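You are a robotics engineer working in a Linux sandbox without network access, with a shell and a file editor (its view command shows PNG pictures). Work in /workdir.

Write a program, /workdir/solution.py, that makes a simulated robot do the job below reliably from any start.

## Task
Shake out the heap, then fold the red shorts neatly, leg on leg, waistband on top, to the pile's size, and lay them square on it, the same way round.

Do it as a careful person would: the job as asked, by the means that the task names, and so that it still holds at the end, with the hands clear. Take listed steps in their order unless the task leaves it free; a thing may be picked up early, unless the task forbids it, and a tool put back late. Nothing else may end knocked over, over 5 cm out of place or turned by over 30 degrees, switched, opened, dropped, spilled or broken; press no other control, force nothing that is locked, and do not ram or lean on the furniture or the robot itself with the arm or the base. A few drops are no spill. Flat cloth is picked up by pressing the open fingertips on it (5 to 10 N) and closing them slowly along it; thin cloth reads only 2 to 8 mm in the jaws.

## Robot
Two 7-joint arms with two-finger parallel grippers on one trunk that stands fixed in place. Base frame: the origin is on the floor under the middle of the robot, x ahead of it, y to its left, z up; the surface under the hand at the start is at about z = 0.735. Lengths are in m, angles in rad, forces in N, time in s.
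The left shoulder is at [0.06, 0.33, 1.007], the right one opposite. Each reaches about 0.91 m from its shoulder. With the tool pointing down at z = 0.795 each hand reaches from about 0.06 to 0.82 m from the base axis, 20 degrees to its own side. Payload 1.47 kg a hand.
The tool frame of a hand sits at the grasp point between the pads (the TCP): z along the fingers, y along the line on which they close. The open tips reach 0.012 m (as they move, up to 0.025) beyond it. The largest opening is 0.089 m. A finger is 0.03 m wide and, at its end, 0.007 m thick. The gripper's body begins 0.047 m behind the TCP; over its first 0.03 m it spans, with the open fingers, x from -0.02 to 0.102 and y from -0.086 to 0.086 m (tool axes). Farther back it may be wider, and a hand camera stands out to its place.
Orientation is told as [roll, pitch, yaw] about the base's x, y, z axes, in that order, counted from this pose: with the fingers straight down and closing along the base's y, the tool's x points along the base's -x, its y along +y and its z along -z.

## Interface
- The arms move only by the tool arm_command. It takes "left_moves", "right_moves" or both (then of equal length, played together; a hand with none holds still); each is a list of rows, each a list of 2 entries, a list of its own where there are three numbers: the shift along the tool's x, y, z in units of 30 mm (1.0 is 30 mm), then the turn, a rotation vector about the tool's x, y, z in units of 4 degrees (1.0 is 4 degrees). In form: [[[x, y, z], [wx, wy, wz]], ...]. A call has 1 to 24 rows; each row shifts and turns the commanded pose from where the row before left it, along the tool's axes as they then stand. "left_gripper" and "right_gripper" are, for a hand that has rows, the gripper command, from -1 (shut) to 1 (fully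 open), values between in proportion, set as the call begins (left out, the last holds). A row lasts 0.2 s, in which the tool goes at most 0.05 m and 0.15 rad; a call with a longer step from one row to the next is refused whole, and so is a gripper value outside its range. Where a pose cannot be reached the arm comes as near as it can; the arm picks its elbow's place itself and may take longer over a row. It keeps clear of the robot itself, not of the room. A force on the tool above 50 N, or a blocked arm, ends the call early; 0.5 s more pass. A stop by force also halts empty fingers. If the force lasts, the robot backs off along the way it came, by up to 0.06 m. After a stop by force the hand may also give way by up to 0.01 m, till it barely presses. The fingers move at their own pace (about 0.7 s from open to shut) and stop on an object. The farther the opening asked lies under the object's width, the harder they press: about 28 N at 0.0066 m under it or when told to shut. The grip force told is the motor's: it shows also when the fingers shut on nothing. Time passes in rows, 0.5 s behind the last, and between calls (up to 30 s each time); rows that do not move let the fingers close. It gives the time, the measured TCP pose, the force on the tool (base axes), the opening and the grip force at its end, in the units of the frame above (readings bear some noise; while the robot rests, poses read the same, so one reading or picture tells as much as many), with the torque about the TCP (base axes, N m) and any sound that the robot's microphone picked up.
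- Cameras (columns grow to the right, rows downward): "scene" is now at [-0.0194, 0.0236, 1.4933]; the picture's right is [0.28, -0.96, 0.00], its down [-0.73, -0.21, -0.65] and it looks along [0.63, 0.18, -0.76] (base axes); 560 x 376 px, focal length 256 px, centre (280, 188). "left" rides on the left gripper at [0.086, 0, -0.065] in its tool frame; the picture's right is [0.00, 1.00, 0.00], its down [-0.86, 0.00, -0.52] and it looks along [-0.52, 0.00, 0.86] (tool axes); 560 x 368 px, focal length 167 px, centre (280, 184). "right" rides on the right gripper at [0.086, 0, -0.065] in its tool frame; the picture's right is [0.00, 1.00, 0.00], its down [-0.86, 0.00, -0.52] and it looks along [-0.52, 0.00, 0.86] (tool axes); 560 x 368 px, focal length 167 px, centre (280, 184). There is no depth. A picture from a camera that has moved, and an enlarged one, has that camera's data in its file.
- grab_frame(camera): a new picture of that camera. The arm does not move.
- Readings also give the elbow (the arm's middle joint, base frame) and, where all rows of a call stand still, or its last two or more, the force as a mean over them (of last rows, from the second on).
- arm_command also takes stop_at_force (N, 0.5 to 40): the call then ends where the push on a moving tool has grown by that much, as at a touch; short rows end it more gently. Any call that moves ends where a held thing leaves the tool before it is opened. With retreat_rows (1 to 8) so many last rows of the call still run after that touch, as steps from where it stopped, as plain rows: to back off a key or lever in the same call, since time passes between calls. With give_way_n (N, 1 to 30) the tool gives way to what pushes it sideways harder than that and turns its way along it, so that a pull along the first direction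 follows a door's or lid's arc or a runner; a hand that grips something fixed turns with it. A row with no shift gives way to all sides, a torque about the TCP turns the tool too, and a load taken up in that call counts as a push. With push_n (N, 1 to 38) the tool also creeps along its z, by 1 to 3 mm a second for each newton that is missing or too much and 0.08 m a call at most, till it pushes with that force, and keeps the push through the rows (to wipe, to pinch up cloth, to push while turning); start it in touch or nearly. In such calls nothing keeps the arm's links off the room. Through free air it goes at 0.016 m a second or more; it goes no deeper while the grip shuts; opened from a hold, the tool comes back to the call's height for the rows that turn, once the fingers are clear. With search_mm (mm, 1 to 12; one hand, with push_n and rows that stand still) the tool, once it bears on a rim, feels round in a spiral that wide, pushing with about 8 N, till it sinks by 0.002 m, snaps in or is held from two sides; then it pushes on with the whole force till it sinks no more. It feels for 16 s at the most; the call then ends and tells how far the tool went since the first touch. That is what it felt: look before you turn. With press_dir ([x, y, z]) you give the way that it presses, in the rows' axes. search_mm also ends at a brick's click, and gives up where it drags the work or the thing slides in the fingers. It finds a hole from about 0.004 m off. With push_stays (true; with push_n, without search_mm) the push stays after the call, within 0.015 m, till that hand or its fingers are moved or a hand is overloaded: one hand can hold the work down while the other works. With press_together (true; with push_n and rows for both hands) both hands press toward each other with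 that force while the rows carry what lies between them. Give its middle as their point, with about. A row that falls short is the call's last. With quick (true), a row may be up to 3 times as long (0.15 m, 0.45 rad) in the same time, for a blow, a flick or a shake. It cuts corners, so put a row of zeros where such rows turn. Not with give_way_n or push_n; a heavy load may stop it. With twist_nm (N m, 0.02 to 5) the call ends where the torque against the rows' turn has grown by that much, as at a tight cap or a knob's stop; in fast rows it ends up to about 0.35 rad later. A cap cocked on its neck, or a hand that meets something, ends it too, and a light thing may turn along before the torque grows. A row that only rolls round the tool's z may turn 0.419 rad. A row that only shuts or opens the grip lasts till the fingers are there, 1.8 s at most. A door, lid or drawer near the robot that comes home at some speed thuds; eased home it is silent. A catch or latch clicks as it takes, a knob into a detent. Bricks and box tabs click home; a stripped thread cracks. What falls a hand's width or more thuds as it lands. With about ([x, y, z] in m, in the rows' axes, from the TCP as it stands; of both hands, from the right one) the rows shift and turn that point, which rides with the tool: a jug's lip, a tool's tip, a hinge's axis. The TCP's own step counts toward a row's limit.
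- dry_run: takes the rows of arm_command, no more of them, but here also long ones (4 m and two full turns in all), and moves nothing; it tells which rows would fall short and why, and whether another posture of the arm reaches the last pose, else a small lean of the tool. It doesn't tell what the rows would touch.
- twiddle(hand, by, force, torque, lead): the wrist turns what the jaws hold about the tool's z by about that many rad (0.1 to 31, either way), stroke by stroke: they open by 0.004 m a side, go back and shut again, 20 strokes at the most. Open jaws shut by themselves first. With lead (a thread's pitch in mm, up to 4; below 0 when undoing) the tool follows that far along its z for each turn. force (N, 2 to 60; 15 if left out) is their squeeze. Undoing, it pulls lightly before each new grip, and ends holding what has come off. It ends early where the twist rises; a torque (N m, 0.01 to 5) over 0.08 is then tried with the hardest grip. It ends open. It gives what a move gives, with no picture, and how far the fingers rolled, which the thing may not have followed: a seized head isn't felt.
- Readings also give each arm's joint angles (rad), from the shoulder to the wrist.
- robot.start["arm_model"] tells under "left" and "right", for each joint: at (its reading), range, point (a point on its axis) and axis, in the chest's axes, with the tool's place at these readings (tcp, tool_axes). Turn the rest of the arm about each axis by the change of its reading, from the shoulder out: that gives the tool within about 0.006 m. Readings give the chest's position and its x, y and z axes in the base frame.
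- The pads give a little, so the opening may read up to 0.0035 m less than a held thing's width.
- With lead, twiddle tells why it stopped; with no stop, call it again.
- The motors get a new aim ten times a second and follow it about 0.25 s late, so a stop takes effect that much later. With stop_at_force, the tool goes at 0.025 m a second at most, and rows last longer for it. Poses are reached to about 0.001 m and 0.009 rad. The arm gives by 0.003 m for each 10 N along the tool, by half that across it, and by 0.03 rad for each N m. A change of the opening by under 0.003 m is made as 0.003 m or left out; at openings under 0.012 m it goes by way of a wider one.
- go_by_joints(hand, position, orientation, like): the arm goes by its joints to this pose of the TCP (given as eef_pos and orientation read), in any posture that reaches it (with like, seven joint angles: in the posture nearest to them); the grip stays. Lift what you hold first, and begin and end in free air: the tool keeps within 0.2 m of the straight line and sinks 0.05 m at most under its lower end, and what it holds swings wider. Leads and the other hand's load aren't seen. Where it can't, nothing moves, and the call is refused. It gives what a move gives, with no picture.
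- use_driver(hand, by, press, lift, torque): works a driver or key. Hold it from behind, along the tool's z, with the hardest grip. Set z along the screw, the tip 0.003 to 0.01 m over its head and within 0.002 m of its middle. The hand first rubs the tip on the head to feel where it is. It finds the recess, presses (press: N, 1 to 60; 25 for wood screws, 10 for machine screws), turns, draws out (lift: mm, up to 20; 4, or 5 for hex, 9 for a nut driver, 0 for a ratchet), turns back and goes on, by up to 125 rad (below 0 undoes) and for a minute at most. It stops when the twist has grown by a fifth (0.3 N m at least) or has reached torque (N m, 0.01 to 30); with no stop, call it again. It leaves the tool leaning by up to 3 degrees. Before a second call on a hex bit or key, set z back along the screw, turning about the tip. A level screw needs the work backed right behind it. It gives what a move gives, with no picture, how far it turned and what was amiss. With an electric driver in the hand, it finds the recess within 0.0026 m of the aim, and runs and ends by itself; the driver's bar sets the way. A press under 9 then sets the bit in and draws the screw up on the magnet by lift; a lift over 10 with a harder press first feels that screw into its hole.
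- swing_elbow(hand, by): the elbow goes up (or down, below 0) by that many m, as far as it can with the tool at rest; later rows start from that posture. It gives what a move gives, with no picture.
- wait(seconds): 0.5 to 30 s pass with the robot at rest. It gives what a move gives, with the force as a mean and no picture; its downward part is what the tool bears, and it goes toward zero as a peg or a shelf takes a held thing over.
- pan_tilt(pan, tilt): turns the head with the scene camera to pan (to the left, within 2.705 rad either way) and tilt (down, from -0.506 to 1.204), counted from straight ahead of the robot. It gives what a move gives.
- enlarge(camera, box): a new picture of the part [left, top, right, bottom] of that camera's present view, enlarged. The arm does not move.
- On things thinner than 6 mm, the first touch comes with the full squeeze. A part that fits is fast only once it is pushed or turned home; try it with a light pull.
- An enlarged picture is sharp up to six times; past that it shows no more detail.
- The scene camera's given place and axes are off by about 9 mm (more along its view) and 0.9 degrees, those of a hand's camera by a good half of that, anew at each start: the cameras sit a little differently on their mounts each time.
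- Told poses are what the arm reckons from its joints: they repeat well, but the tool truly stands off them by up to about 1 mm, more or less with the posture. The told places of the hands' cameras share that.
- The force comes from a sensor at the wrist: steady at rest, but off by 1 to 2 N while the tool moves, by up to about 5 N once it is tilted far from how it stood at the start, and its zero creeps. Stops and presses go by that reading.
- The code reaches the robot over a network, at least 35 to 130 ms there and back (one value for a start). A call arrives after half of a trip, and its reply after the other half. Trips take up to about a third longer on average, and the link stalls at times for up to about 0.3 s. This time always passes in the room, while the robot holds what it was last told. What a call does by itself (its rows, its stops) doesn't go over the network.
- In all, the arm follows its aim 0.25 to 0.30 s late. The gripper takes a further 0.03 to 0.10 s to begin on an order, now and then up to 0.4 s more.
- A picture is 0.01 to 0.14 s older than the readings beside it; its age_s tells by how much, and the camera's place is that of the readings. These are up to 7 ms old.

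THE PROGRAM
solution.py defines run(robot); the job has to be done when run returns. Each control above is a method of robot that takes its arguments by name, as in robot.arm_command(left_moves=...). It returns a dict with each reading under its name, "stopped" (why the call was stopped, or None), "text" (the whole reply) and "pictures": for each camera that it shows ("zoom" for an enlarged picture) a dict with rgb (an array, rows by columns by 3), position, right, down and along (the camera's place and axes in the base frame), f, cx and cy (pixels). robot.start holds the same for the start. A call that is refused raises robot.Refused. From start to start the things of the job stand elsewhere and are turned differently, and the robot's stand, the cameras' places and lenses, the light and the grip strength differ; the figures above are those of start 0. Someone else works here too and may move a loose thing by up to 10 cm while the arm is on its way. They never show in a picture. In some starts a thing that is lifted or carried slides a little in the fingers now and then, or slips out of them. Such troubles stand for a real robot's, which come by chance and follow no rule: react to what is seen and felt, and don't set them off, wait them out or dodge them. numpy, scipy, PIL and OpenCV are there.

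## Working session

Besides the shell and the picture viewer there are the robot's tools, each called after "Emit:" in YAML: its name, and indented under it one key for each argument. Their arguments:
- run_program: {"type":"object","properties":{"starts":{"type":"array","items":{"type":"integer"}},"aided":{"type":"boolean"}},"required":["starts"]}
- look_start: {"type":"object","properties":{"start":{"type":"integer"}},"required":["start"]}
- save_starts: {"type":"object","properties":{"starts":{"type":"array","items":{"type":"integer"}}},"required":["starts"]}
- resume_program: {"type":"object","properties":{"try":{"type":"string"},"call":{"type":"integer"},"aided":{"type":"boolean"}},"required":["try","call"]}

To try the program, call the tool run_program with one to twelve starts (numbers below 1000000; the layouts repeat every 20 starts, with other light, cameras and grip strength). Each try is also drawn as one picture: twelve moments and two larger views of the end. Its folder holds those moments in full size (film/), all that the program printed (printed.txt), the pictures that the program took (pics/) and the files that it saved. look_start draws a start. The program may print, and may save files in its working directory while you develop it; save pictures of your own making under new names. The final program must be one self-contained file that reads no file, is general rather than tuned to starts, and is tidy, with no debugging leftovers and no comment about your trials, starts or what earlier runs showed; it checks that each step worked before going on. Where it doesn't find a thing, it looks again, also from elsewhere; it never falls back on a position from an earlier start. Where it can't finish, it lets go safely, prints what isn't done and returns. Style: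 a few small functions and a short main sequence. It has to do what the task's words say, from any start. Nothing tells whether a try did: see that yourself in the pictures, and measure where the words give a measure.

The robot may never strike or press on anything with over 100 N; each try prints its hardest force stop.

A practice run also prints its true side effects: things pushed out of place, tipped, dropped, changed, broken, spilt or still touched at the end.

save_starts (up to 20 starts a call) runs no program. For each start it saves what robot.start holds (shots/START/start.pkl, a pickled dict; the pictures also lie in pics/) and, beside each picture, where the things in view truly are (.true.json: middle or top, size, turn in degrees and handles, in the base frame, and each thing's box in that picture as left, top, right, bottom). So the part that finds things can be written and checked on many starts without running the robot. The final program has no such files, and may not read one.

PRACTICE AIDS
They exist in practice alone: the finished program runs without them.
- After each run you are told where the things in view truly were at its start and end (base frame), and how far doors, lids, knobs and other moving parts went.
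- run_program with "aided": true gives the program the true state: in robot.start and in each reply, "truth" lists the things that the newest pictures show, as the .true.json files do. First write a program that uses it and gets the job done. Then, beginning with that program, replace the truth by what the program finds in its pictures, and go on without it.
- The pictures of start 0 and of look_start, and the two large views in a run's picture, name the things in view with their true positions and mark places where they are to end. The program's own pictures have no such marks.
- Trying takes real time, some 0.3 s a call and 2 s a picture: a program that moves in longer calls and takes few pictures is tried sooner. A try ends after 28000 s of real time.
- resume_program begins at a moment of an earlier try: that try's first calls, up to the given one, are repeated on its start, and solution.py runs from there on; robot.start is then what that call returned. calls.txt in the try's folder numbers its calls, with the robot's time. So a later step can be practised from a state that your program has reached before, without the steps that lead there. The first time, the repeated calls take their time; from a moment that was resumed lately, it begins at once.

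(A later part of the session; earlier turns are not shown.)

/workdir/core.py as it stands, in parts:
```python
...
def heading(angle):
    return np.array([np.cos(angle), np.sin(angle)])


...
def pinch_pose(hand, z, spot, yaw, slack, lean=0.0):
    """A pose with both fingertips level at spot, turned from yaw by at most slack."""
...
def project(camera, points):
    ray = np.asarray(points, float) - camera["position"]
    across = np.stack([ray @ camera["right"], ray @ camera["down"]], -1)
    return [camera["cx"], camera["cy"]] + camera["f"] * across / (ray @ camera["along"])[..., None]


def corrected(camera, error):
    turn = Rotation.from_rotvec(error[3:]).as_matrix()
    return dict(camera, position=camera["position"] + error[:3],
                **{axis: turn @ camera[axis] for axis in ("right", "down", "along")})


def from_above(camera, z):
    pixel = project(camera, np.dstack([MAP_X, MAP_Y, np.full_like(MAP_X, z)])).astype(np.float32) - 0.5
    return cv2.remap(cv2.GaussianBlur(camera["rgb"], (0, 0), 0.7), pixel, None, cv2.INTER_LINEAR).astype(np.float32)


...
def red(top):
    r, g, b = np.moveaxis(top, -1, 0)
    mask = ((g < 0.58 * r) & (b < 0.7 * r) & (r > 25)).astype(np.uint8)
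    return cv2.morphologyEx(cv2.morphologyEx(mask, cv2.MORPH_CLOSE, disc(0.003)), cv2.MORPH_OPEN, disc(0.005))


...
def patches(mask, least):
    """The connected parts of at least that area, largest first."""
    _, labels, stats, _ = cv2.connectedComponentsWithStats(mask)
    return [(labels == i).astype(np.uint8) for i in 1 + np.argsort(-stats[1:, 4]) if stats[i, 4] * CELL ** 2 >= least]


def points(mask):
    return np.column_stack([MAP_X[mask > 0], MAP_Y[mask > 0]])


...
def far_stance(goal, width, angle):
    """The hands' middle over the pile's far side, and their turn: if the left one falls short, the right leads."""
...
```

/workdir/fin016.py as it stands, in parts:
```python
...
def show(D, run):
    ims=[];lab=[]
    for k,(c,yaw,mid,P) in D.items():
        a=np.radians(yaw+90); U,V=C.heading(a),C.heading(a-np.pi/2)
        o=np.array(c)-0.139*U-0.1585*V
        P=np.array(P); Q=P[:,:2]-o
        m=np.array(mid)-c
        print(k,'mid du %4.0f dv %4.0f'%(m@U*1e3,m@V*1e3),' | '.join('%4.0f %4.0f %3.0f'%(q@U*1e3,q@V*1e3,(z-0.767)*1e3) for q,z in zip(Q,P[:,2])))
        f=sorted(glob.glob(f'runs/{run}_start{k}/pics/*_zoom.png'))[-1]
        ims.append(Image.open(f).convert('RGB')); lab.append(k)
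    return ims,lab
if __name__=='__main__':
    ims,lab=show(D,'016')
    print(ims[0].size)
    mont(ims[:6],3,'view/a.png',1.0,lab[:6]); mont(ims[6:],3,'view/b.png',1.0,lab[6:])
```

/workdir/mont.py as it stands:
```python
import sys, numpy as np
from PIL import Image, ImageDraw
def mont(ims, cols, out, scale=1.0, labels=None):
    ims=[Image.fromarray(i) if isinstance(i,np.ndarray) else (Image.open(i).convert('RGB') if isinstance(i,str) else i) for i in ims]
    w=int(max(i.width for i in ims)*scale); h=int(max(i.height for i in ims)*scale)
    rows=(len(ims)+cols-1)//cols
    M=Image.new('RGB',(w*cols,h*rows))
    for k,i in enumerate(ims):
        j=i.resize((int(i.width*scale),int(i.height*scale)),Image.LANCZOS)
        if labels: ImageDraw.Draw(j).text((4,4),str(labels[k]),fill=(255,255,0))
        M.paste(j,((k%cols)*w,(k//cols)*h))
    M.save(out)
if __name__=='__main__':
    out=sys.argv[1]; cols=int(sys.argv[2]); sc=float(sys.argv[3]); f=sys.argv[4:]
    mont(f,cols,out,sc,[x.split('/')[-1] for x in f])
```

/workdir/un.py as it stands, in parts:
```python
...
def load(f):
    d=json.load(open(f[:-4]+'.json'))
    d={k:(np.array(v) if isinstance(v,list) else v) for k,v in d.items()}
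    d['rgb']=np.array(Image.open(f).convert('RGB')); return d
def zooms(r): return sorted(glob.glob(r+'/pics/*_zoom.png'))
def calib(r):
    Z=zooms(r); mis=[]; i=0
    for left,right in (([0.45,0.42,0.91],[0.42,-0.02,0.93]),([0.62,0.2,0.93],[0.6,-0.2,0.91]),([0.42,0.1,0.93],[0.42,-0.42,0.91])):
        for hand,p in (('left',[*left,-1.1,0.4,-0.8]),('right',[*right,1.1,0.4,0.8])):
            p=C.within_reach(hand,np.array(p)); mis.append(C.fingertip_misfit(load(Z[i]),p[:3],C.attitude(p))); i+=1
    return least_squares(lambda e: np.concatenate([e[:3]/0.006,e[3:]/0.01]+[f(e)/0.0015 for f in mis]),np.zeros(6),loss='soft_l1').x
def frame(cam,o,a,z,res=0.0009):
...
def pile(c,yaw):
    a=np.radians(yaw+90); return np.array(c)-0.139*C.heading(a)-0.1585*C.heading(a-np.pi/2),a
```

Emit:
run_program:
  starts: [60,65,69,74,76,77,78,79,62,66,64,70]

```text
start 60: the program ran to its end; ended at 460 s after 194 calls; force stops 0; side effects: none; picture: runs/017_start60/film.png
truly, at the start (base frame, m): red football shorts middle [0.581, 0.169, 0.768], its own corners (two of the hem, then the upper outer ends) [[0.53, 0.179, 0.736], [0.535, 0.061, 0.736], [0.644, 0.047, 0.739], [0.671, 0.197, 0.738]], the middle of its top edge [0.6, 0.092, 0.736], 18% lying open; folded red shorts middle [0.667, -0.266, 0.759], turned -79.0 degrees; folded red shorts middle [0.661, -0.261, 0.743], turned -81.0 degrees
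truly, at the end (base frame, m): red football shorts middle [0.659, -0.266, 0.779], its own corners (two of the hem, then the upper outer ends) [[0.725, -0.404, 0.768], [0.757, -0.413, 0.77], [0.809, -0.267, 0.752], [0.802, -0.274, 0.786]], the middle of its top edge [0.762, -0.108, 0.786], 30% lying open
truly, parts that move: light switch rocker turns from -7 (shut) to 7 (open) degrees: 7 at the start, 7 to 7 on the way, 7 at the end

start 65: the program ran to its end; ended at 326 s after 143 calls; force stops 0; side effects: none; picture: runs/017_start65/film.png
truly, at the start (base frame, m): red football shorts middle [0.581, 0.069, 0.768], its own corners (two of the hem, then the upper outer ends) [[0.53, 0.079, 0.736], [0.535, -0.039, 0.736], [0.644, -0.053, 0.739], [0.671, 0.097, 0.738]], the middle of its top edge [0.6, -0.008, 0.736], 18% lying open; folded red shorts middle [0.607, -0.381, 0.759], turned -93.0 degrees; folded red shorts middle [0.599, -0.379, 0.743], turned -95.0 degrees
truly, at the end (base frame, m): red football shorts middle [0.593, -0.373, 0.778], its own corners (two of the hem, then the upper outer ends) [[0.679, -0.523, 0.774], [0.628, -0.528, 0.772], [0.723, -0.411, 0.796], [0.701, -0.417, 0.771]], the middle of its top edge [0.733, -0.258, 0.769], 30% lying open; folded red shorts middle [0.607, -0.381, 0.759], turned -93.0 degrees; folded red shorts middle [0.599, -0.379, 0.743], turned -95.0 degrees
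truly, parts that move: light switch rocker turns from -7 (shut) to 7 (open) degrees: 7 at the start, 7 to 7 on the way, 7 at the end

start 69: the program ran to its end; ended at 327 s after 144 calls; force stops 0; side effects: none; picture: runs/017_start69/film.png
truly, at the start (base frame, m): red football shorts middle [0.529, 0.151, 0.768], its own corners (two of the hem, then the upper outer ends) [[0.58, 0.141, 0.736], [0.575, 0.259, 0.736], [0.466, 0.273, 0.739], [0.439, 0.124, 0.738]], the middle of its top edge [0.51, 0.228, 0.736], 18% lying open; folded red shorts middle [0.498, -0.283, 0.759], turned -92.0 degrees; folded red shorts middle [0.489, -0.282, 0.743], turned -94.0 degrees
truly, at the end (base frame, m): red football shorts middle [0.49, -0.274, 0.777], its own corners (two of the hem, then the upper outer ends) [[0.544, -0.419, 0.772], [0.538, -0.436, 0.781], [0.636, -0.327, 0.756], [0.607, -0.321, 0.803]], the middle of its top edge [0.625, -0.142, 0.788], 31% lying open
truly, parts that move: light switch rocker turns from -7 (shut) to 7 (open) degrees: 7 at the start, 7 to 7 on the way, 7 at the end

start 74: the program ran to its end; ended at 355 s after 153 calls; force stops 0; side effects: none; picture: runs/017_start74/film.png
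truly, at the start (base frame, m): red football shorts middle [0.529, 0.051, 0.768], its own corners (two of the hem, then the upper outer ends) [[0.58, 0.042, 0.736], [0.575, 0.159, 0.736], [0.466, 0.173, 0.739], [0.439, 0.024, 0.738]], the middle of its top edge [0.51, 0.128, 0.736], 18% lying open; folded red shorts middle [0.626, -0.384, 0.759], turned -88.0 degrees; folded red shorts middle [0.619, -0.385, 0.743], turned -90.0 degrees
truly, at the end (base frame, m): red football shorts middle [0.617, -0.37, 0.779], its own corners (two of the hem, then the upper outer ends) [[0.682, -0.526, 0.768], [0.711, -0.521, 0.764], [0.761, -0.416, 0.78], [0.735, -0.395, 0.804]], the middle of its top edge [0.748, -0.228, 0.786], 30% lying open; folded red shorts middle [0.626, -0.384, 0.759], turned -88.0 degrees; folded red shorts middle [0.619, -0.385, 0.743], turned -90.0 degrees
truly, parts that move: light switch rocker turns from -7 (shut) to 7 (open) degrees: 7 at the start, 7 to 7 on the way, 7 at the end

start 76: the program ran to its end; ended at 511 s after 219 calls; force stops 0; side effects: none; picture: runs/017_start76/film.png
truly, at the start (base frame, m): red football shorts middle [0.529, 0.151, 0.768], its own corners (two of the hem, then the upper outer ends) [[0.58, 0.142, 0.736], [0.575, 0.259, 0.736], [0.466, 0.273, 0.739], [0.439, 0.124, 0.738]], the middle of its top edge [0.51, 0.228, 0.736], 18% lying open; folded red shorts middle [0.552, -0.176, 0.759], turned -92.0 degrees; folded red shorts middle [0.544, -0.174, 0.743], turned -95.0 degrees
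truly, at the end (base frame, m): red football shorts middle [0.54, -0.165, 0.778], its own corners (two of the hem, then the upper outer ends) [[0.616, -0.32, 0.783], [0.577, -0.333, 0.766], [0.648, -0.186, 0.811], [0.675, -0.197, 0.774]], the middle of its top edge [0.698, -0.048, 0.783], 31% lying open
truly, parts that move: light switch rocker turns from -7 (shut) to 7 (open) degrees: 7 at the start, 7 to 7 on the way, 7 at the end
Setback: the shorts do not lie square on the pile

start 77: the program ran to its end; ended at 346 s after 152 calls; force stops 0; side effects: none; picture: runs/017_start77/film.png
truly, at the start (base frame, m): red football shorts middle [0.581, 0.169, 0.768], its own corners (two of the hem, then the upper outer ends) [[0.53, 0.179, 0.736], [0.535, 0.061, 0.736], [0.644, 0.047, 0.739], [0.671, 0.196, 0.738]], the middle of its top edge [0.6, 0.092, 0.736], 18% lying open; folded red shorts middle [0.63, -0.277, 0.759], turned -74.0 degrees; folded red shorts middle [0.622, -0.27, 0.743], turned -77.0 degrees
truly, at the end (base frame, m): red football shorts middle [0.613, -0.278, 0.779], its own corners (two of the hem, then the upper outer ends) [[0.728, -0.408, 0.762], [0.686, -0.409, 0.78], [0.733, -0.274, 0.809], [0.752, -0.268, 0.777]], the middle of its top edge [0.705, -0.107, 0.769], 31% lying open
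truly, parts that move: light switch rocker turns from -7 (shut) to 7 (open) degrees: 7 at the start, 7 to 7 on the way, 7 at the end

start 78: the program ran to its end; ended at 581 s after 250 calls; force stops 0; side effects: none; picture: runs/017_start78/film.png
truly, at the start (base frame, m): red football shorts middle [0.531, 0.119, 0.768], its own corners (two of the hem, then the upper outer ends) [[0.48, 0.129, 0.736], [0.485, 0.011, 0.736], [0.594, -0.003, 0.739], [0.621, 0.146, 0.738]], the middle of its top edge [0.55, 0.042, 0.736], 18% lying open; folded red shorts middle [0.621, -0.339, 0.759], turned -85.0 degrees; folded red shorts middle [0.614, -0.338, 0.743], turned -88.0 degrees
truly, at the end (base frame, m): red football shorts middle [0.609, -0.341, 0.779], its own corners (two of the hem, then the upper outer ends) [[0.646, -0.487, 0.77], [0.704, -0.489, 0.769], [0.754, -0.377, 0.776], [0.746, -0.355, 0.796]], the middle of its top edge [0.731, -0.191, 0.781], 29% lying open
truly, parts that move: light switch rocker turns from -7 (shut) to 7 (open) degrees: 7 at the start, 7 to 7 on the way, 7 at the end
Setback: the shorts do not lie leg on leg
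Setback: the cloth slipped from the fingers

start 79: the program ran to its end; ended at 320 s after 143 calls; force stops 0; side effects: none; picture: runs/017_start79/film.png
truly, at the start (base frame, m): red football shorts middle [0.531, 0.119, 0.768], its own corners (two of the hem, then the upper outer ends) [[0.48, 0.129, 0.736], [0.485, 0.011, 0.736], [0.594, -0.003, 0.739], [0.621, 0.146, 0.738]], the middle of its top edge [0.55, 0.042, 0.736], 18% lying open; folded red shorts middle [0.614, -0.271, 0.759], turned -88.0 degrees; folded red shorts middle [0.607, -0.272, 0.743], turned -91.0 degrees
truly, at the end (base frame, m): red football shorts middle [0.605, -0.26, 0.778], its own corners (two of the hem, then the upper outer ends) [[0.692, -0.419, 0.769], [0.658, -0.417, 0.768], [0.71, -0.289, 0.809], [0.755, -0.291, 0.773]], the middle of its top edge [0.748, -0.119, 0.773], 32% lying open
truly, parts that move: light switch rocker turns from -7 (shut) to 7 (open) degrees: 7 at the start, 7 to 7 on the way, 7 at the end

start 62: the program ran to its end; ended at 517 s after 222 calls; force stops 0; side effects: none; picture: runs/017_start62/film.png
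truly, at the start (base frame, m): red football shorts middle [0.481, 0.219, 0.768], its own corners (two of the hem, then the upper outer ends) [[0.43, 0.229, 0.736], [0.435, 0.111, 0.736], [0.544, 0.097, 0.739], [0.571, 0.246, 0.738]], the middle of its top edge [0.5, 0.142, 0.736], 18% lying open; folded red shorts middle [0.451, -0.158, 0.759], turned -86.0 degrees; folded red shorts middle [0.444, -0.158, 0.743], turned -88.0 degrees
truly, at the end (base frame, m): red football shorts middle [0.432, -0.149, 0.778], its own corners (two of the hem, then the upper outer ends) [[0.471, -0.307, 0.77], [0.518, -0.286, 0.769], [0.578, -0.171, 0.774], [0.587, -0.158, 0.788]], the middle of its top edge [0.547, 0.009, 0.773], 31% lying open; towel middle [0.747, 0.618, 0.753], its own corners [[0.785, 0.657, 0.736], [0.828, 0.549, 0.736], [0.767, 0.504, 0.736], [0.673, 0.679, 0.736]], 30% lying open
truly, parts that move: light switch rocker turns from -7 (shut) to 7 (open) degrees: 7 at the start, 7 to 7 on the way, 7 at the end
Setback: the halves do not lie evenly at full length

start 66: the program ran to its end; ended at 841 s after 364 calls; force stops 0; side effects: none; picture: runs/017_start66/film.png
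truly, at the start (base frame, m): red football shorts middle [0.581, 0.219, 0.768], its own corners (two of the hem, then the upper outer ends) [[0.53, 0.229, 0.736], [0.535, 0.111, 0.736], [0.644, 0.097, 0.739], [0.671, 0.246, 0.738]], the middle of its top edge [0.6, 0.142, 0.736], 18% lying open; folded red shorts middle [0.581, -0.175, 0.759], turned -74.0 degrees; folded red shorts middle [0.572, -0.167, 0.743], turned -76.0 degrees
truly, at the end (base frame, m): red football shorts middle [0.566, -0.18, 0.778], its own corners (two of the hem, then the upper outer ends) [[0.637, -0.311, 0.788], [0.679, -0.304, 0.778], [0.722, -0.188, 0.764], [0.702, -0.165, 0.802]], the middle of its top edge [0.666, -0.02, 0.787], 29% lying open
truly, parts that move: light switch rocker turns from -7 (shut) to 7 (open) degrees: 7 at the start, 7 to 7 on the way, 7 at the end
Setback: the shorts do not lie smooth on the pile
Setback: the shorts do not lie smooth on the pile

start 64: the program ran to its end; ended at 270 s after 119 calls; force stops 0; side effects: none; picture: runs/017_start64/film.png
truly, at the start (base frame, m): red football shorts middle [0.531, 0.019, 0.768], its own corners (two of the hem, then the upper outer ends) [[0.48, 0.029, 0.736], [0.485, -0.089, 0.736], [0.594, -0.103, 0.739], [0.621, 0.046, 0.738]], the middle of its top edge [0.55, -0.058, 0.736], 18% lying open; folded red shorts middle [0.609, -0.428, 0.759], turned -99.0 degrees; folded red shorts middle [0.605, -0.419, 0.743], turned -102.0 degrees
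truly, at the end (base frame, m): red football shorts middle [0.593, -0.415, 0.781], its own corners (two of the hem, then the upper outer ends) [[0.625, -0.592, 0.772], [0.667, -0.581, 0.764], [0.724, -0.475, 0.777], [0.701, -0.431, 0.802]], the middle of its top edge [0.708, -0.284, 0.771], 29% lying open; folded red shorts middle [0.609, -0.428, 0.759], turned -99.0 degrees; folded red shorts middle [0.605, -0.419, 0.743], turned -102.0 degrees
truly, parts that move: light switch rocker turns from -7 (shut) to 7 (open) degrees: 7 at the start, 7 to 7 on the way, 7 at the end

start 70: the program ran to its end; ended at 307 s after 131 calls; force stops 0; side effects: none; picture: runs/017_start70/film.png
truly, at the start (base frame, m): red football shorts middle [0.581, 0.019, 0.768], its own corners (two of the hem, then the upper outer ends) [[0.53, 0.029, 0.736], [0.535, -0.089, 0.736], [0.644, -0.103, 0.739], [0.671, 0.047, 0.738]], the middle of its top edge [0.6, -0.058, 0.736], 18% lying open; folded red shorts middle [0.664, -0.326, 0.759], turned -97.0 degrees; folded red shorts middle [0.657, -0.319, 0.743], turned -99.0 degrees
truly, at the end (base frame, m): red football shorts middle [0.651, -0.317, 0.779], its own corners (two of the hem, then the upper outer ends) [[0.691, -0.485, 0.768], [0.707, -0.487, 0.787], [0.801, -0.363, 0.769], [0.769, -0.362, 0.798]], the middle of its top edge [0.79, -0.187, 0.79], 30% lying open
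truly, parts that move: light switch rocker turns from -7 (shut) to 7 (open) degrees: 7 at the start, 7 to 7 on the way, 7 at the end
```

```bash
cd /workdir && cat > fin017.py <<'EOF'
from un import *
from fin016 import show
from mont import mont
import pickle
D={
60:([0.667,-0.266],-79,[0.659,-0.266],[[0.725,-0.404,0.768],[0.757,-0.413,0.77],[0.809,-0.267,0.752],[0.802,-0.274,0.786],[0.762,-0.108,0.786]]),
65:([0.607,-0.381],-93,[0.593,-0.373],[[0.679,-0.523,0.774],[0.628,-0.528,0.772],[0.723,-0.411,0.796],[0.701,-0.417,0.771],[0.733,-0.258,0.769]]),
69:([0.498,-0.283],-92,[0.49,-0.274],[[0.544,-0.419,0.772],[0.538,-0.436,0.781],[0.636,-0.327,0.756],[0.607,-0.321,0.803],[0.625,-0.142,0.788]]),
74:([0.626,-0.384],-88,[0.617,-0.37],[[0.682,-0.526,0.768],[0.711,-0.521,0.764],[0.761,-0.416,0.78],[0.735,-0.395,0.804],[0.748,-0.228,0.786]]),
76:([0.552,-0.176],-92,[0.54,-0.165],[[0.616,-0.32,0.783],[0.577,-0.333,0.766],[0.648,-0.186,0.811],[0.675,-0.197,0.774],[0.698,-0.048,0.783]]),
77:([0.63,-0.277],-74,[0.613,-0.278],[[0.728,-0.408,0.762],[0.686,-0.409,0.78],[0.733,-0.274,0.809],[0.752,-0.268,0.777],[0.705,-0.107,0.769]]),
78:([0.621,-0.339],-85,[0.609,-0.341],[[0.646,-0.487,0.77],[0.704,-0.489,0.769],[0.754,-0.377,0.776],[0.746,-0.355,0.796],[0.731,-0.191,0.781]]),
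79:([0.614,-0.271],-88,[0.605,-0.26],[[0.692,-0.419,0.769],[0.658,-0.417,0.768],[0.71,-0.289,0.809],[0.755,-0.291,0.773],[0.748,-0.119,0.773]]),
62:([0.451,-0.158],-86,[0.432,-0.149],[[0.471,-0.307,0.77],[0.518,-0.286,0.769],[0.578,-0.171,0.774],[0.587,-0.158,0.788],[0.547,0.009,0.773]]),
66:([0.581,-0.175],-74,[0.566,-0.18],[[0.637,-0.311,0.788],[0.679,-0.304,0.778],[0.722,-0.188,0.764],[0.702,-0.165,0.802],[0.666,-0.02,0.787]]),
64:([0.609,-0.428],-99,[0.593,-0.415],[[0.625,-0.592,0.772],[0.667,-0.581,0.764],[0.724,-0.475,0.777],[0.701,-0.431,0.802],[0.708,-0.284,0.771]]),
70:([0.664,-0.326],-97,[0.651,-0.317],[[0.691,-0.485,0.768],[0.707,-0.487,0.787],[0.801,-0.363,0.769],[0.769,-0.362,0.798],[0.79,-0.187,0.79]]),
}
def rectified(D,run):
    ims=[];lab=[];E={}
    for k,(c,yaw,mid,P) in D.items():
        r=f'runs/{run}_start{k}'; E[k]=e=calib(r); o,a=pile(c,yaw)
        im,pix=frame(C.corrected(load(zooms(r)[-1]),e),o,a,0.785)
        for n,p in zip('HhwWn',P):
            q=np.array(p[:2])-o; q=pix(q@C.heading(a),q@C.heading(a-np.pi/2)); cv2.circle(im,q,2,(0,255,0),-1); cv2.putText(im,n+' %.0f'%((p[2]-0.767)*1e3),(q[0]+4,q[1]),0,0.4,(0,255,255),1)
        ims.append(im); lab.append(k)
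    pickle.dump(E,open(f'cal{run}.pkl','wb'))
    mont(ims,4,'view/a.png',1.0,lab)
if __name__=='__main__':
    ims,lab=show(D,'017'); mont(ims,4,'view/b.png',0.85,lab); rectified(D,'017')
EOF
python3 fin017.py
```

```text
60 mid du   -8 dv   -2  170  305   1 |  199  320   3 |  278  187 -15 |  270  192  19 |  262   22  19
65 mid du  -14 dv   -7  218  297   7 |  168  304   5 |  256  182  29 |  235  190   4 |  258   29   2
69 mid du   -8 dv   -9  190  293   5 |  184  310  14 |  278  198 -11 |  249  193  36 |  261   13  21
74 mid du   -9 dv  -14  190  302   1 |  219  298  -3 |  273  195  13 |  248  173  37 |  266    7  19
76 mid du  -12 dv  -11  208  300  16 |  169  315  -1 |  235  165  44 |  263  175   7 |  280   25  16
77 mid du  -17 dv   -4  197  311  -5 |  156  301  13 |  239  184  42 |  259  183  10 |  258   16   2
78 mid du  -12 dv    1  151  308   3 |  209  315   2 |  268  208   9 |  262  185  29 |  261   21  14
79 mid du   -9 dv  -11  212  309   2 |  178  306   1 |  234  180  42 |  279  183   6 |  278   11   6
62 mid du  -18 dv  -10  149  309   3 |  197  291   2 |  265  180   7 |  275  168  21 |  246   -1   6
66 mid du  -16 dv    1  155  305  21 |  198  310  11 |  271  210  -3 |  258  182  35 |  263   33  20
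64 mid du  -18 dv  -10  180  318   5 |  220  301  -3 |  260  187  10 |  230  147  35 |  214    1   4
70 mid du  -14 dv   -7  185  313   1 |  201  313  20 |  279  179   2 |  248  181  31 |  247    5  23
```

View /workdir/view/a.png

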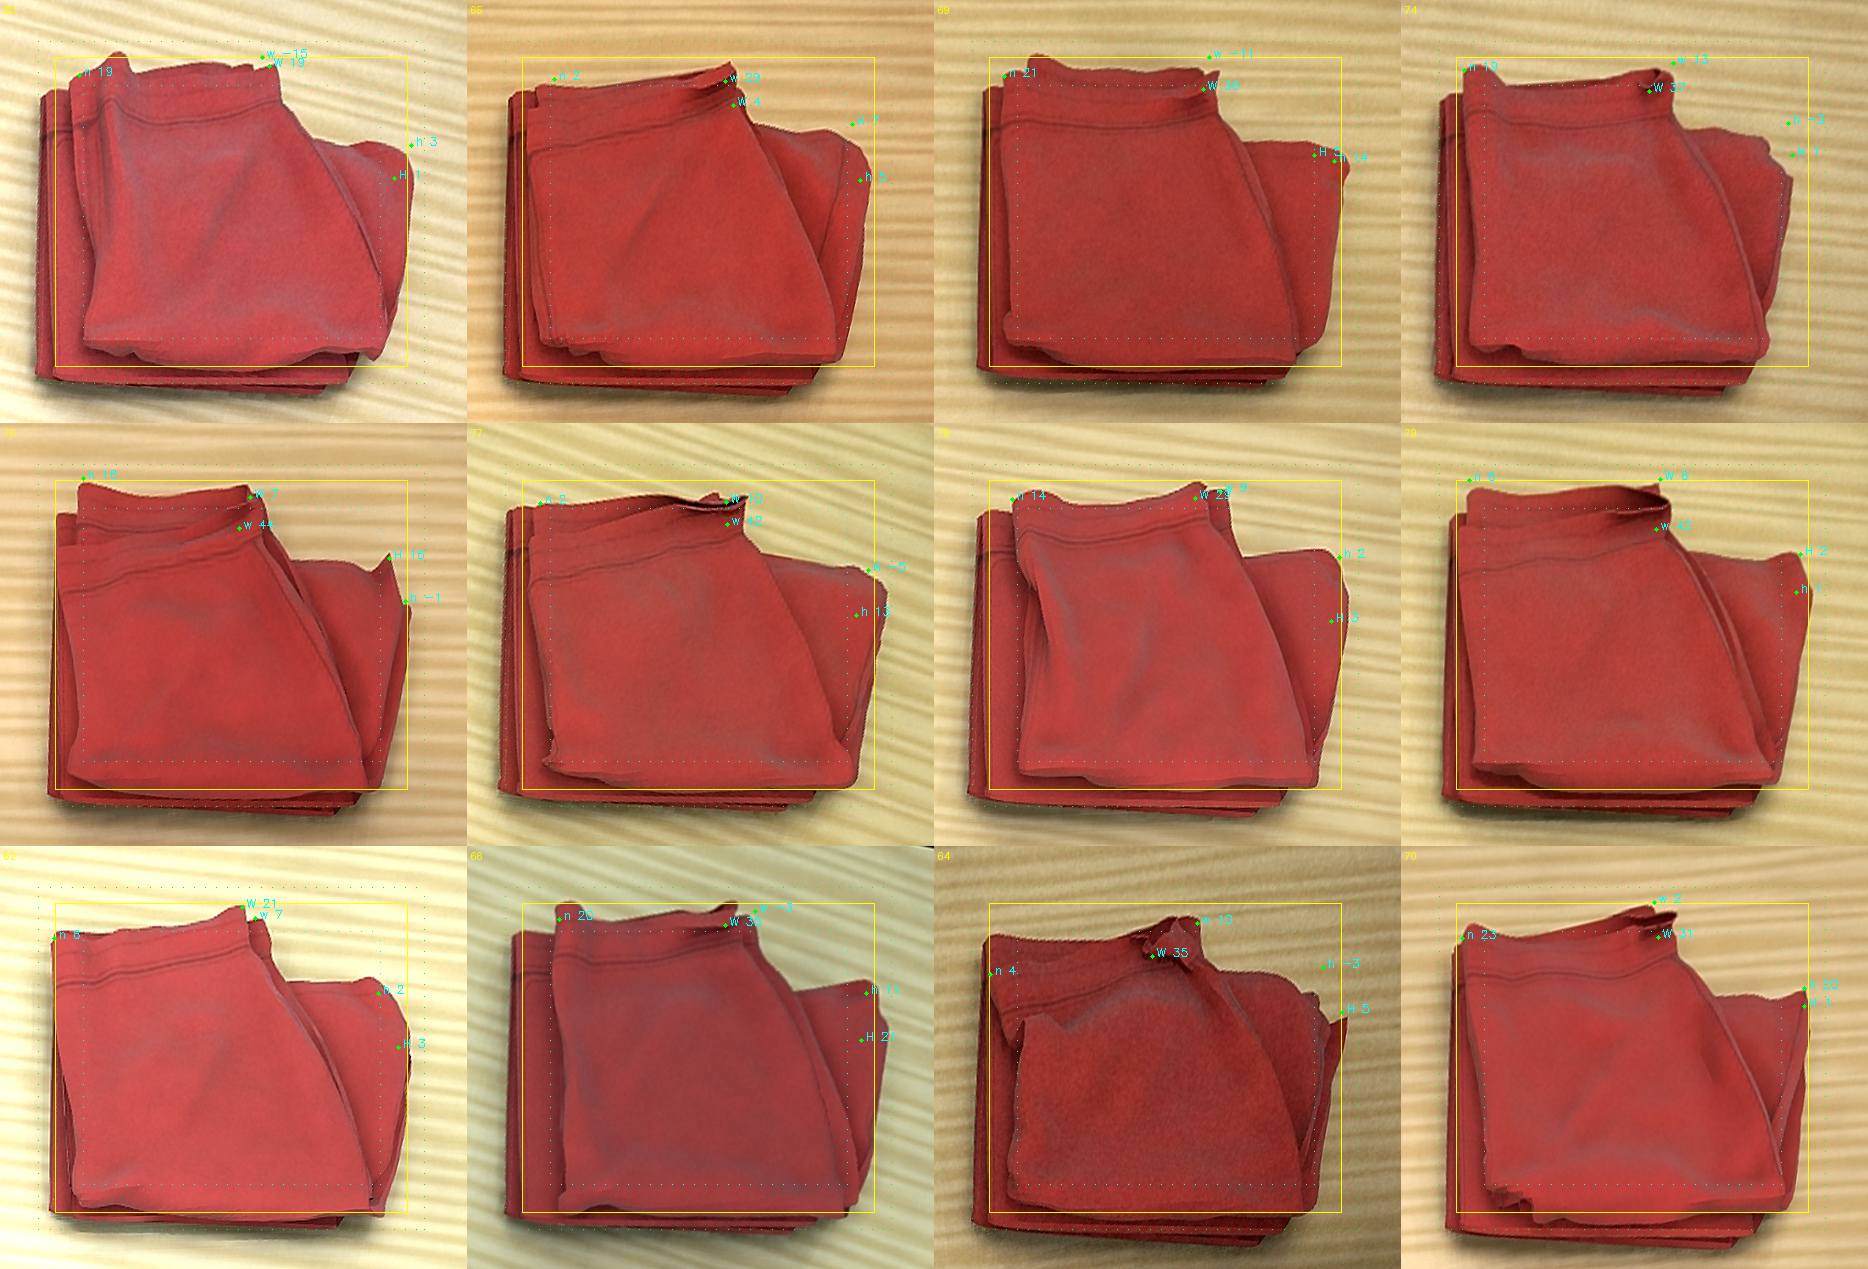

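```bash
cd /workdir && for k in 60 65 69 74 76 77 78 79 62 66 64 70; do echo $k $(ls runs/017_start$k/pics/*zoom.png | xargs -n1 basename | cut -c1-3 | tail -n +7 | tr '\n' ' '); done
cat > cases.py <<'EOF'
"""all placements on the pile: (name, doubled picture, pile before, pile after, true corner, angle, truth or None)"""
from un import *
import pickle, fin016, fin017, os
def cases():
    out=[]
    for run,D in (('016',fin016.D),('017',fin017.D)):
        E=pickle.load(open(f'cal{run}.pkl','rb'))
        for k,(c,yaw,mid,P) in D.items():
            r=f'runs/{run}_start{k}'; Z=zooms(r); n=[int(z[-12:-9]) for z in Z]; o,a=pile(c,yaw)
            for i in range(8,len(Z)):
                if n[i]-n[i-1]>=20 and n[i-1]-n[i-2]<=2 and n[i-2]-n[i-3]>=13:
                    cams=[C.corrected(load(z),E[k]) for z in Z[i-2:i+1]]
                    out.append(dict(name=f'{k}:{n[i]}',piece=cams[0],before=cams[1],after=cams[2],o=o,a=a,truth=(mid,P) if i==len(Z)-1 else None))
    return out
if __name__=='__main__':
    cs=cases(); pickle.dump(cs,open('cases.pkl','wb')); print(len(cs),[c['name'] for c in cs])
EOF
python3 cases.py
cat > t_ratio.py <<'EOF'
import pickle,numpy as np,cv2,core as C
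from mont import mont
def rect(cam,o,a,z,res=0.001):
    U,V=C.heading(a),C.heading(a-np.pi/2)
    v,u=np.meshgrid(np.arange(-0.04,0.35,res),np.arange(0.32,-0.04,-res))
    P=np.dstack([o[0]+u*U[0]+v*V[0],o[1]+u*U[1]+v*V[1],np.full_like(u,z)])
    return cv2.remap(cam['rgb'],C.project(cam,P).astype(np.float32)-0.5,None,cv2.INTER_CUBIC).astype(np.float32)
if __name__=='__main__':
  ims=[];lab=[]
  for c in pickle.load(open('cases.pkl','rb')):
    A,B=[cv2.GaussianBlur(rect(c[w],c['o'],c['a'],0.772),(0,0),1.2)[...,0] for w in ('after','before')]
    r=np.log((A+5)/(B+5)); im=np.clip(128+r*350,0,255).astype(np.uint8); im=cv2.cvtColor(im,cv2.COLOR_GRAY2RGB)
    for v,col in((0,(255,255,0)),(0.025,(0,255,255))):
        im[::6,int((v+0.04)*1000)]=col
    ims.append(im); lab.append(c['name'])
  mont(ims,6,'view/a.png',0.82,lab)
EOF
python3 t_ratio.py
```

```text
60 019 020 029 030 042 043 056 071 072 085 086 100 101 112 125 126 137 151 152 163 165 176 186 193 210 211 234
65 020 021 030 031 043 044 057 073 074 086 088 101 103 115 125 134 151 152 177
69 019 020 029 030 042 043 055 070 071 083 095 098 110 120 129 136 154 155 177
74 020 021 030 031 043 044 056 072 073 085 100 101 112 115 127 137 146 162 163 187
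76 019 020 028 030 042 044 057 059 073 075 091 102 111 129 130 154 166 167 178 179 189 191 202 212 221 237 238 262
77 019 020 029 030 042 043 056 071 072 085 086 098 100 113 115 127 137 146 163 164 189
78 019 020 028 029 042 043 056 072 073 084 087 100 102 114 124 133 151 154 165 166 177 178 192 199 200 210 211 221 223 237 246 253 269 270 293
79 020 021 030 031 044 045 057 072 073 085 087 099 101 114 124 133 151 152 176
62 019 020 028 029 042 043 055 070 071 083 099 111 121 128 146 149 160 161 172 173 183 184 194 206 215 224 240 241 263
66 018 019 027 028 041 042 054 069 070 082 084 097 099 111 121 130 148 149 174 186 187 198 199 209 211 223 232 241 257 258 282 294 295 306 307 317 318 328 329 339 341 355 365 374 390 391 414
64 018 019 028 029 041 042 055 057 071 073 086 095 103 123 124 149
70 019 020 029 030 043 044 057 074 075 087 089 102 112 121 139 140 165
30 ['44:179', '50:234', '51:147', '42:159', '42:265', '47:316', '52:153', '53:150', '53:348', '46:178', '46:287', '55:137', '43:148', '41:180', '48:206', '60:234', '65:177', '69:177', '74:187', '76:154', '76:262', '77:189', '78:293', '79:176', '62:263', '66:174', '66:282', '66:414', '64:149', '70:165']
```

View /workdir/view/a.png

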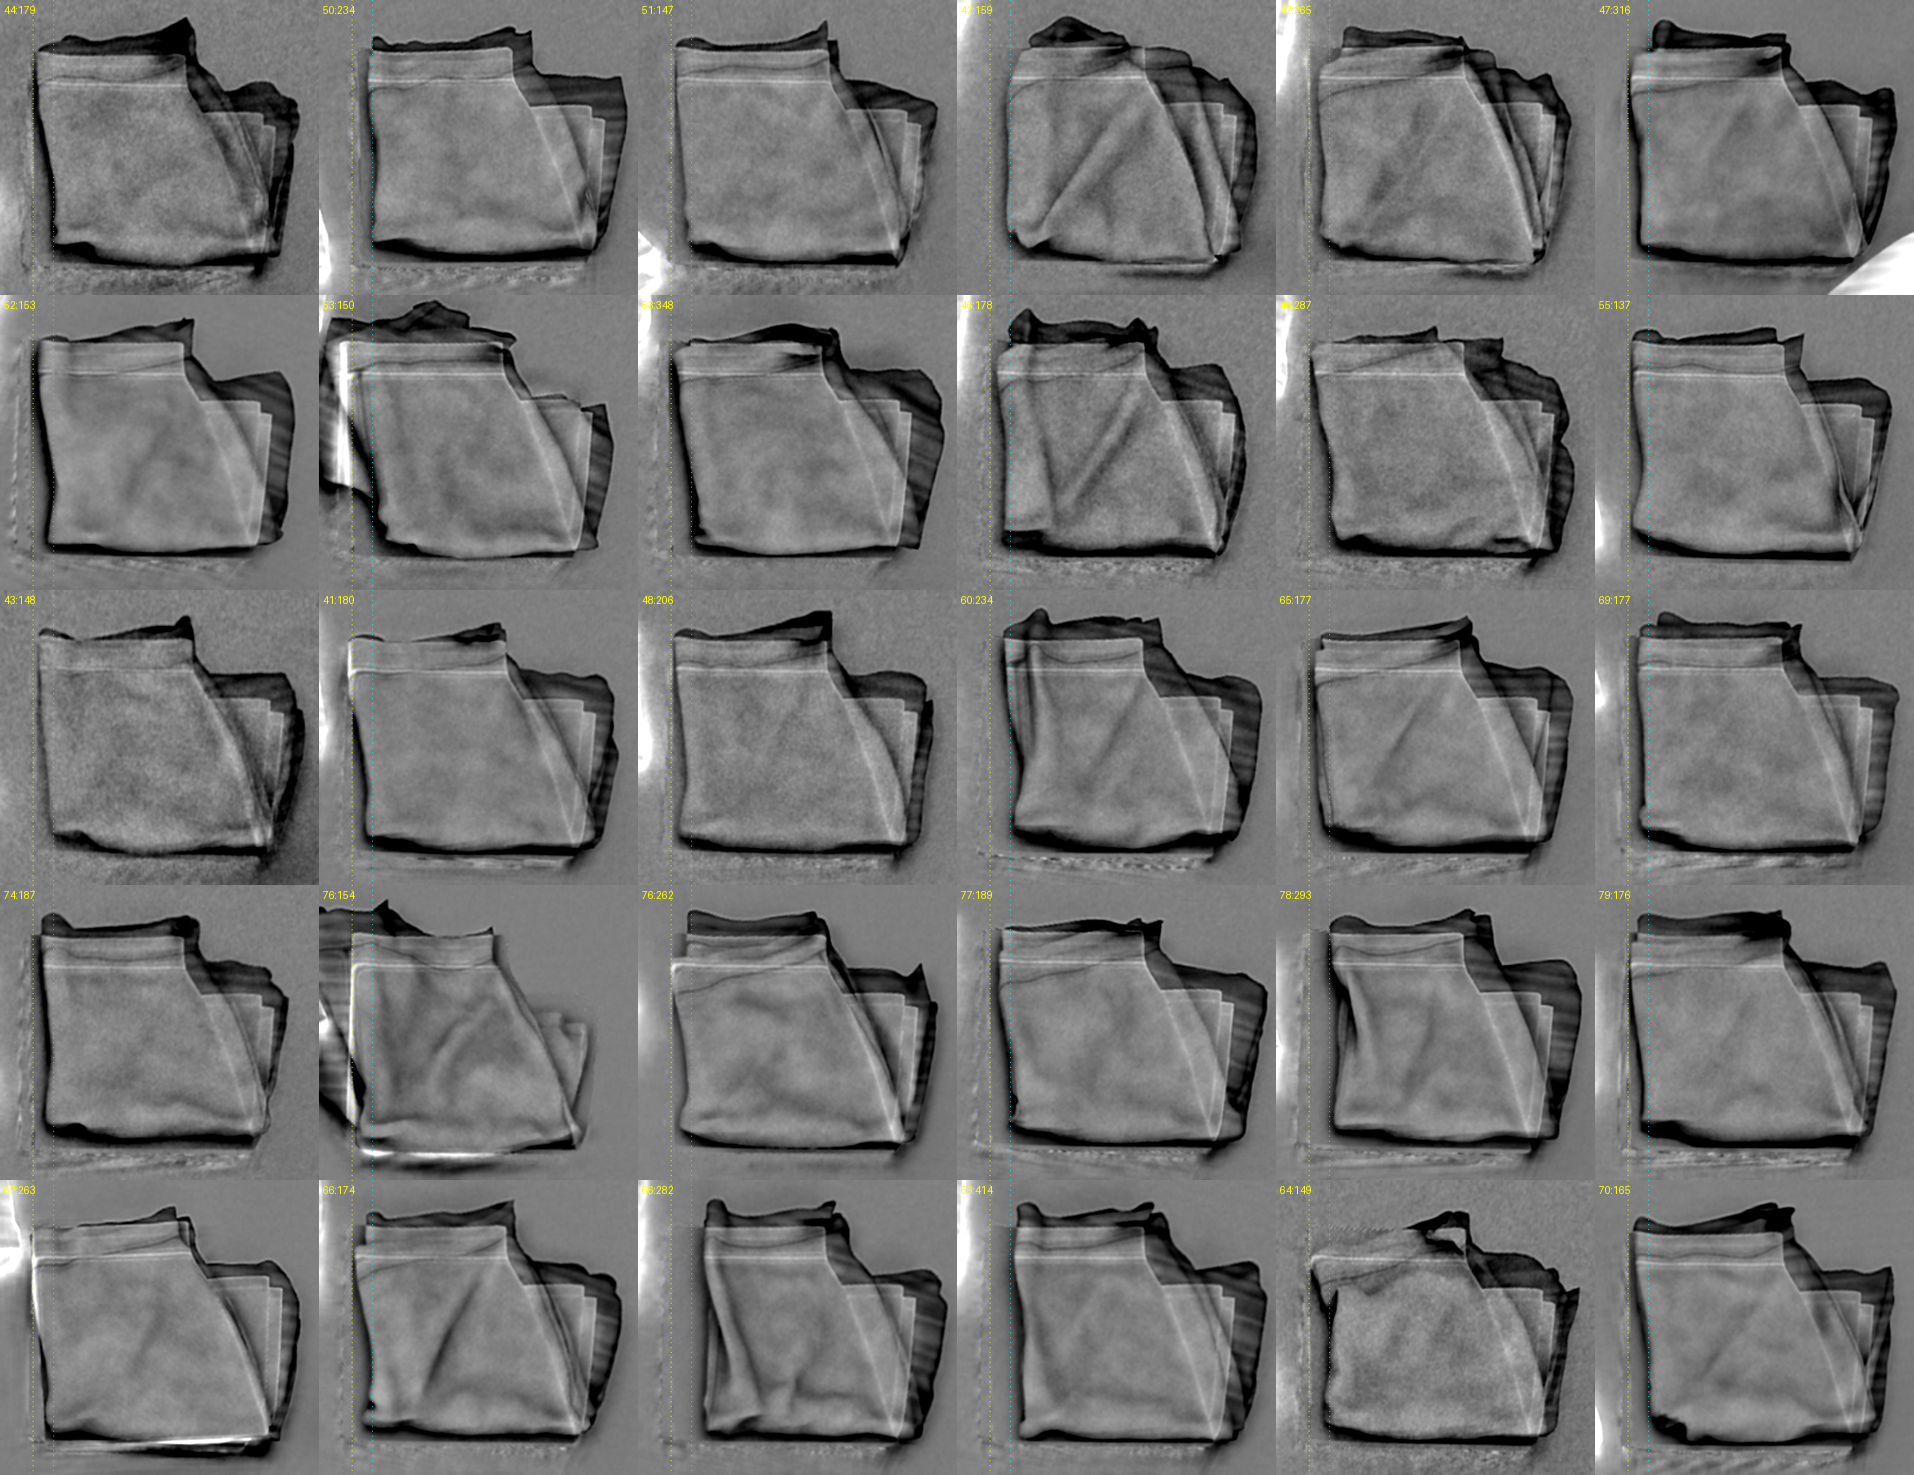

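```bash
cd /workdir && cat > t_cor.py <<'EOF'
import pickle,numpy as np,cv2,core as C
from t_un4 import piece
def pinches(c):
    m=C.red(C.from_above(c['piece'],0.738))&C.red(C.from_above(c['piece'],0.75))
    m=max(C.patches(m,0.05),key=lambda p:C.points(p)[:,1].mean()); cloth=C.points(m)
    along, across = cloth @ C.heading(C.SLANT - np.pi / 2), cloth @ C.heading(C.SLANT)
    stations = np.arange(along.min() + 0.04, along.max() - 0.03, 0.01)
    edge = [across[abs(along - station) < 0.004].max() for station in stations]
    a0=C.SLANT - np.pi / 2 + np.arctan(np.polyfit(stations, edge, 1)[0])
    angle=min(a0-np.arange(0.08,0.25,0.02), key=lambda angle: abs(np.ptp(cloth @ C.heading(angle + np.pi / 2)) - C.PILE_WIDTH - 0.009))
    ahead, left = C.heading(angle), C.heading(angle + np.pi / 2)
    fold = np.percentile(cloth @ ahead, 99) - C.FOLD
    e = cloth[abs(cloth @ ahead - fold) < 0.01] @ left
    L=C.pinch_pose('left',C.TABLE+0.03,fold * ahead + (e.max() - 0.022) * left, angle - np.pi / 2, 0.5, 0.2)
    R=C.pinch_pose('right',C.TABLE+0.03,fold * ahead + (e.min() + 0.027) * left, angle + np.pi / 2, 0.3,0.15)
    return cloth,a0,angle,L,R
if __name__=='__main__':
  for c in pickle.load(open('cases.pkl','rb')):
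    cloth,a0,angle,L,R=pinches(c); left=C.heading(angle+np.pi/2)
    w=np.linalg.norm(L[:2]-R[:2]); off=((cloth@left).max()+(cloth@left).min())/2-(L[:2]+R[:2])/2@left
    goal=c['o']+0.014*C.heading(c['a'])+(0.157+off)*C.heading(c['a']-np.pi/2); far,turn=C.far_stance(goal,w,c['a'])
    t=''
    if c['truth']:
        Q=np.array(c['truth'][1])[:,:2]-c['o']; v=Q@C.heading(c['a']-np.pi/2); t='neck v %3.0f hems %3.0f'%(v[4]*1e3,v[:2].max()*1e3)
    print(c['name'].ljust(7),'a %5.2f turn %.2f skew %.2f wid %3.0f hands %3.0f off %3.0f'%(c['a'],turn,a0-angle,1e3*np.ptp(cloth@left),w*1e3,off*1e3),
      'L xy %.2f %.2f dyaw %5.2f lean %5.2f'%(L[0],L[1],L[3]-angle+np.pi/2,L[4:]@C.heading(L[3])),'R xy %.2f %.2f dyaw %5.2f lean %5.2f'%(R[0],R[1],R[3]-angle-np.pi/2,R[4:]@C.heading(R[3])),'goal %.2f %.2f'%tuple(goal),t)
EOF
python3 t_cor.py
```

```text
44:179  a -0.16 turn 0.62 skew 0.20 wid 325 hands 202 off  -8 L xy 0.67 0.04 dyaw  0.00 lean  0.10 R xy 0.47 0.03 dyaw  0.00 lean  0.15 goal 0.49 -0.40 neck v   5 hems 309
50:234  a -0.12 turn 0.36 skew 0.16 wid 321 hands 209 off  -9 L xy 0.68 0.13 dyaw  0.00 lean  0.20 R xy 0.47 0.11 dyaw  0.00 lean  0.15 goal 0.54 -0.30 neck v  24 hems 321
51:147  a -0.37 turn 0.32 skew 0.16 wid 320 hands 218 off -10 L xy 0.68 0.17 dyaw  0.00 lean  0.20 R xy 0.46 0.14 dyaw  0.00 lean  0.15 goal 0.51 -0.26 neck v  12 hems 327
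42:159  a  0.07 turn 0.00 skew 0.14 wid 326 hands 223 off  -6 L xy 0.67 0.31 dyaw  0.15 lean  0.20 R xy 0.45 0.27 dyaw  0.00 lean  0.15 goal 0.33 -0.16 
42:265  a  0.07 turn 0.00 skew 0.16 wid 321 hands 212 off  -8 L xy 0.65 0.30 dyaw  0.15 lean  0.20 R xy 0.44 0.27 dyaw  0.00 lean  0.15 goal 0.33 -0.16 neck v  64 hems 315
47:316  a -0.16 turn 0.00 skew 0.18 wid 321 hands 211 off -14 L xy 0.62 0.08 dyaw  0.00 lean  0.20 R xy 0.41 0.06 dyaw  0.00 lean  0.15 goal 0.34 -0.36 neck v  28 hems 311
52:153  a  0.35 turn 0.00 skew 0.14 wid 320 hands 209 off -10 L xy 0.68 0.12 dyaw  0.00 lean  0.20 R xy 0.47 0.10 dyaw  0.00 lean  0.15 goal 0.47 -0.40 neck v   2 hems 299
53:150  a  0.35 turn 0.00 skew 0.16 wid 324 hands 214 off -10 L xy 0.69 0.15 dyaw  0.00 lean  0.20 R xy 0.47 0.13 dyaw  0.00 lean  0.15 goal 0.43 -0.37 
53:348  a  0.35 turn 0.00 skew 0.18 wid 320 hands 215 off  -7 L xy 0.68 0.15 dyaw  0.00 lean  0.20 R xy 0.47 0.13 dyaw  0.00 lean  0.15 goal 0.43 -0.37 neck v   4 hems 309
46:178  a  0.28 turn 0.00 skew 0.14 wid 320 hands 217 off -13 L xy 0.70 0.31 dyaw  0.20 lean  0.20 R xy 0.48 0.28 dyaw  0.00 lean  0.25 goal 0.46 -0.19 
46:287  a  0.28 turn 0.00 skew 0.16 wid 321 hands 215 off  -5 L xy 0.68 0.30 dyaw  0.20 lean  0.20 R xy 0.47 0.27 dyaw  0.00 lean  0.20 goal 0.46 -0.20 neck v  35 hems 285
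55:137  a -0.16 turn 0.00 skew 0.14 wid 326 hands 205 off -17 L xy 0.68 0.16 dyaw  0.00 lean  0.20 R xy 0.47 0.14 dyaw  0.00 lean  0.15 goal 0.50 -0.27 neck v  14 hems 314
43:148  a -0.35 turn 0.00 skew 0.18 wid 321 hands 213 off -12 L xy 0.69 0.16 dyaw -0.00 lean  0.20 R xy 0.48 0.14 dyaw  0.00 lean  0.15 goal 0.43 -0.27 neck v   8 hems 314
41:180  a  0.12 turn 0.00 skew 0.20 wid 326 hands 208 off -10 L xy 0.68 0.18 dyaw  0.05 lean  0.20 R xy 0.47 0.16 dyaw  0.00 lean  0.15 goal 0.45 -0.28 neck v  -8 hems 307
48:206  a  0.07 turn 0.00 skew 0.16 wid 320 hands 211 off -10 L xy 0.68 0.29 dyaw  0.20 lean  0.20 R xy 0.47 0.27 dyaw  0.00 lean  0.15 goal 0.47 -0.16 neck v   2 hems 304
60:234  a  0.19 turn 0.00 skew 0.12 wid 321 hands 215 off  -2 L xy 0.68 0.21 dyaw  0.05 lean  0.20 R xy 0.47 0.18 dyaw  0.00 lean  0.15 goal 0.54 -0.29 neck v  22 hems 320
65:177  a -0.05 turn 0.17 skew 0.14 wid 320 hands 206 off  -9 L xy 0.68 0.09 dyaw  0.00 lean  0.15 R xy 0.47 0.07 dyaw  0.00 lean  0.15 goal 0.48 -0.36 neck v  29 hems 304
69:177  a -0.03 turn 0.00 skew 0.16 wid 322 hands 229 off  -8 L xy 0.69 0.18 dyaw  0.00 lean  0.20 R xy 0.46 0.15 dyaw  0.00 lean  0.15 goal 0.37 -0.27 neck v  13 hems 310
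74:187  a  0.03 turn 0.17 skew 0.16 wid 327 hands 204 off -15 L xy 0.67 0.08 dyaw  0.00 lean  0.20 R xy 0.47 0.06 dyaw  0.00 lean  0.15 goal 0.50 -0.37 neck v   7 hems 302
76:154  a -0.03 turn 0.00 skew 0.14 wid 324 hands 216 off  -5 L xy 0.68 0.29 dyaw  0.20 lean  0.20 R xy 0.46 0.27 dyaw  0.00 lean  0.15 goal 0.43 -0.16 
76:262  a -0.03 turn 0.00 skew 0.16 wid 325 hands 218 off -10 L xy 0.68 0.29 dyaw  0.20 lean  0.20 R xy 0.46 0.27 dyaw  0.00 lean  0.15 goal 0.43 -0.16 neck v  25 hems 315
77:189  a  0.28 turn 0.00 skew 0.16 wid 320 hands 202 off  -9 L xy 0.68 0.20 dyaw  0.05 lean  0.20 R xy 0.48 0.18 dyaw  0.00 lean  0.15 goal 0.51 -0.30 neck v  16 hems 311
78:293  a  0.09 turn 0.00 skew 0.20 wid 325 hands 208 off   2 L xy 0.68 0.11 dyaw  0.00 lean  0.20 R xy 0.47 0.10 dyaw  0.00 lean  0.15 goal 0.50 -0.35 neck v  21 hems 315
79:176  a  0.03 turn 0.00 skew 0.18 wid 324 hands 222 off  -7 L xy 0.68 0.19 dyaw  0.05 lean  0.20 R xy 0.46 0.17 dyaw  0.00 lean  0.15 goal 0.49 -0.27 neck v  11 hems 309
62:263  a  0.07 turn 0.00 skew 0.20 wid 320 hands 221 off  -6 L xy 0.66 0.30 dyaw  0.20 lean  0.20 R xy 0.44 0.27 dyaw  0.00 lean  0.15 goal 0.33 -0.16 neck v  -1 hems 309
66:174  a  0.28 turn 0.00 skew 0.18 wid 326 hands 217 off  -6 L xy 0.69 0.31 dyaw  0.20 lean  0.20 R xy 0.47 0.28 dyaw  0.00 lean  0.25 goal 0.46 -0.20 
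66:282  a  0.28 turn 0.00 skew 0.16 wid 326 hands 198 off   7 L xy 0.67 0.31 dyaw  0.20 lean  0.20 R xy 0.48 0.28 dyaw  0.00 lean  0.25 goal 0.46 -0.21 
66:414  a  0.28 turn 0.00 skew 0.14 wid 325 hands 218 off   1 L xy 0.69 0.31 dyaw  0.20 lean  0.20 R xy 0.47 0.27 dyaw  0.00 lean  0.20 goal 0.46 -0.21 neck v  33 hems 310
64:149  a -0.16 turn 0.62 skew 0.14 wid 322 hands 211 off -12 L xy 0.68 0.04 dyaw  0.00 lean  0.05 R xy 0.47 0.02 dyaw  0.00 lean  0.15 goal 0.49 -0.40 neck v   1 hems 318
70:165  a -0.12 turn 0.36 skew 0.16 wid 319 hands 202 off -12 L xy 0.68 0.14 dyaw  0.00 lean  0.20 R xy 0.48 0.12 dyaw  0.00 lean  0.15 goal 0.54 -0.30 neck v   5 hems 313
```

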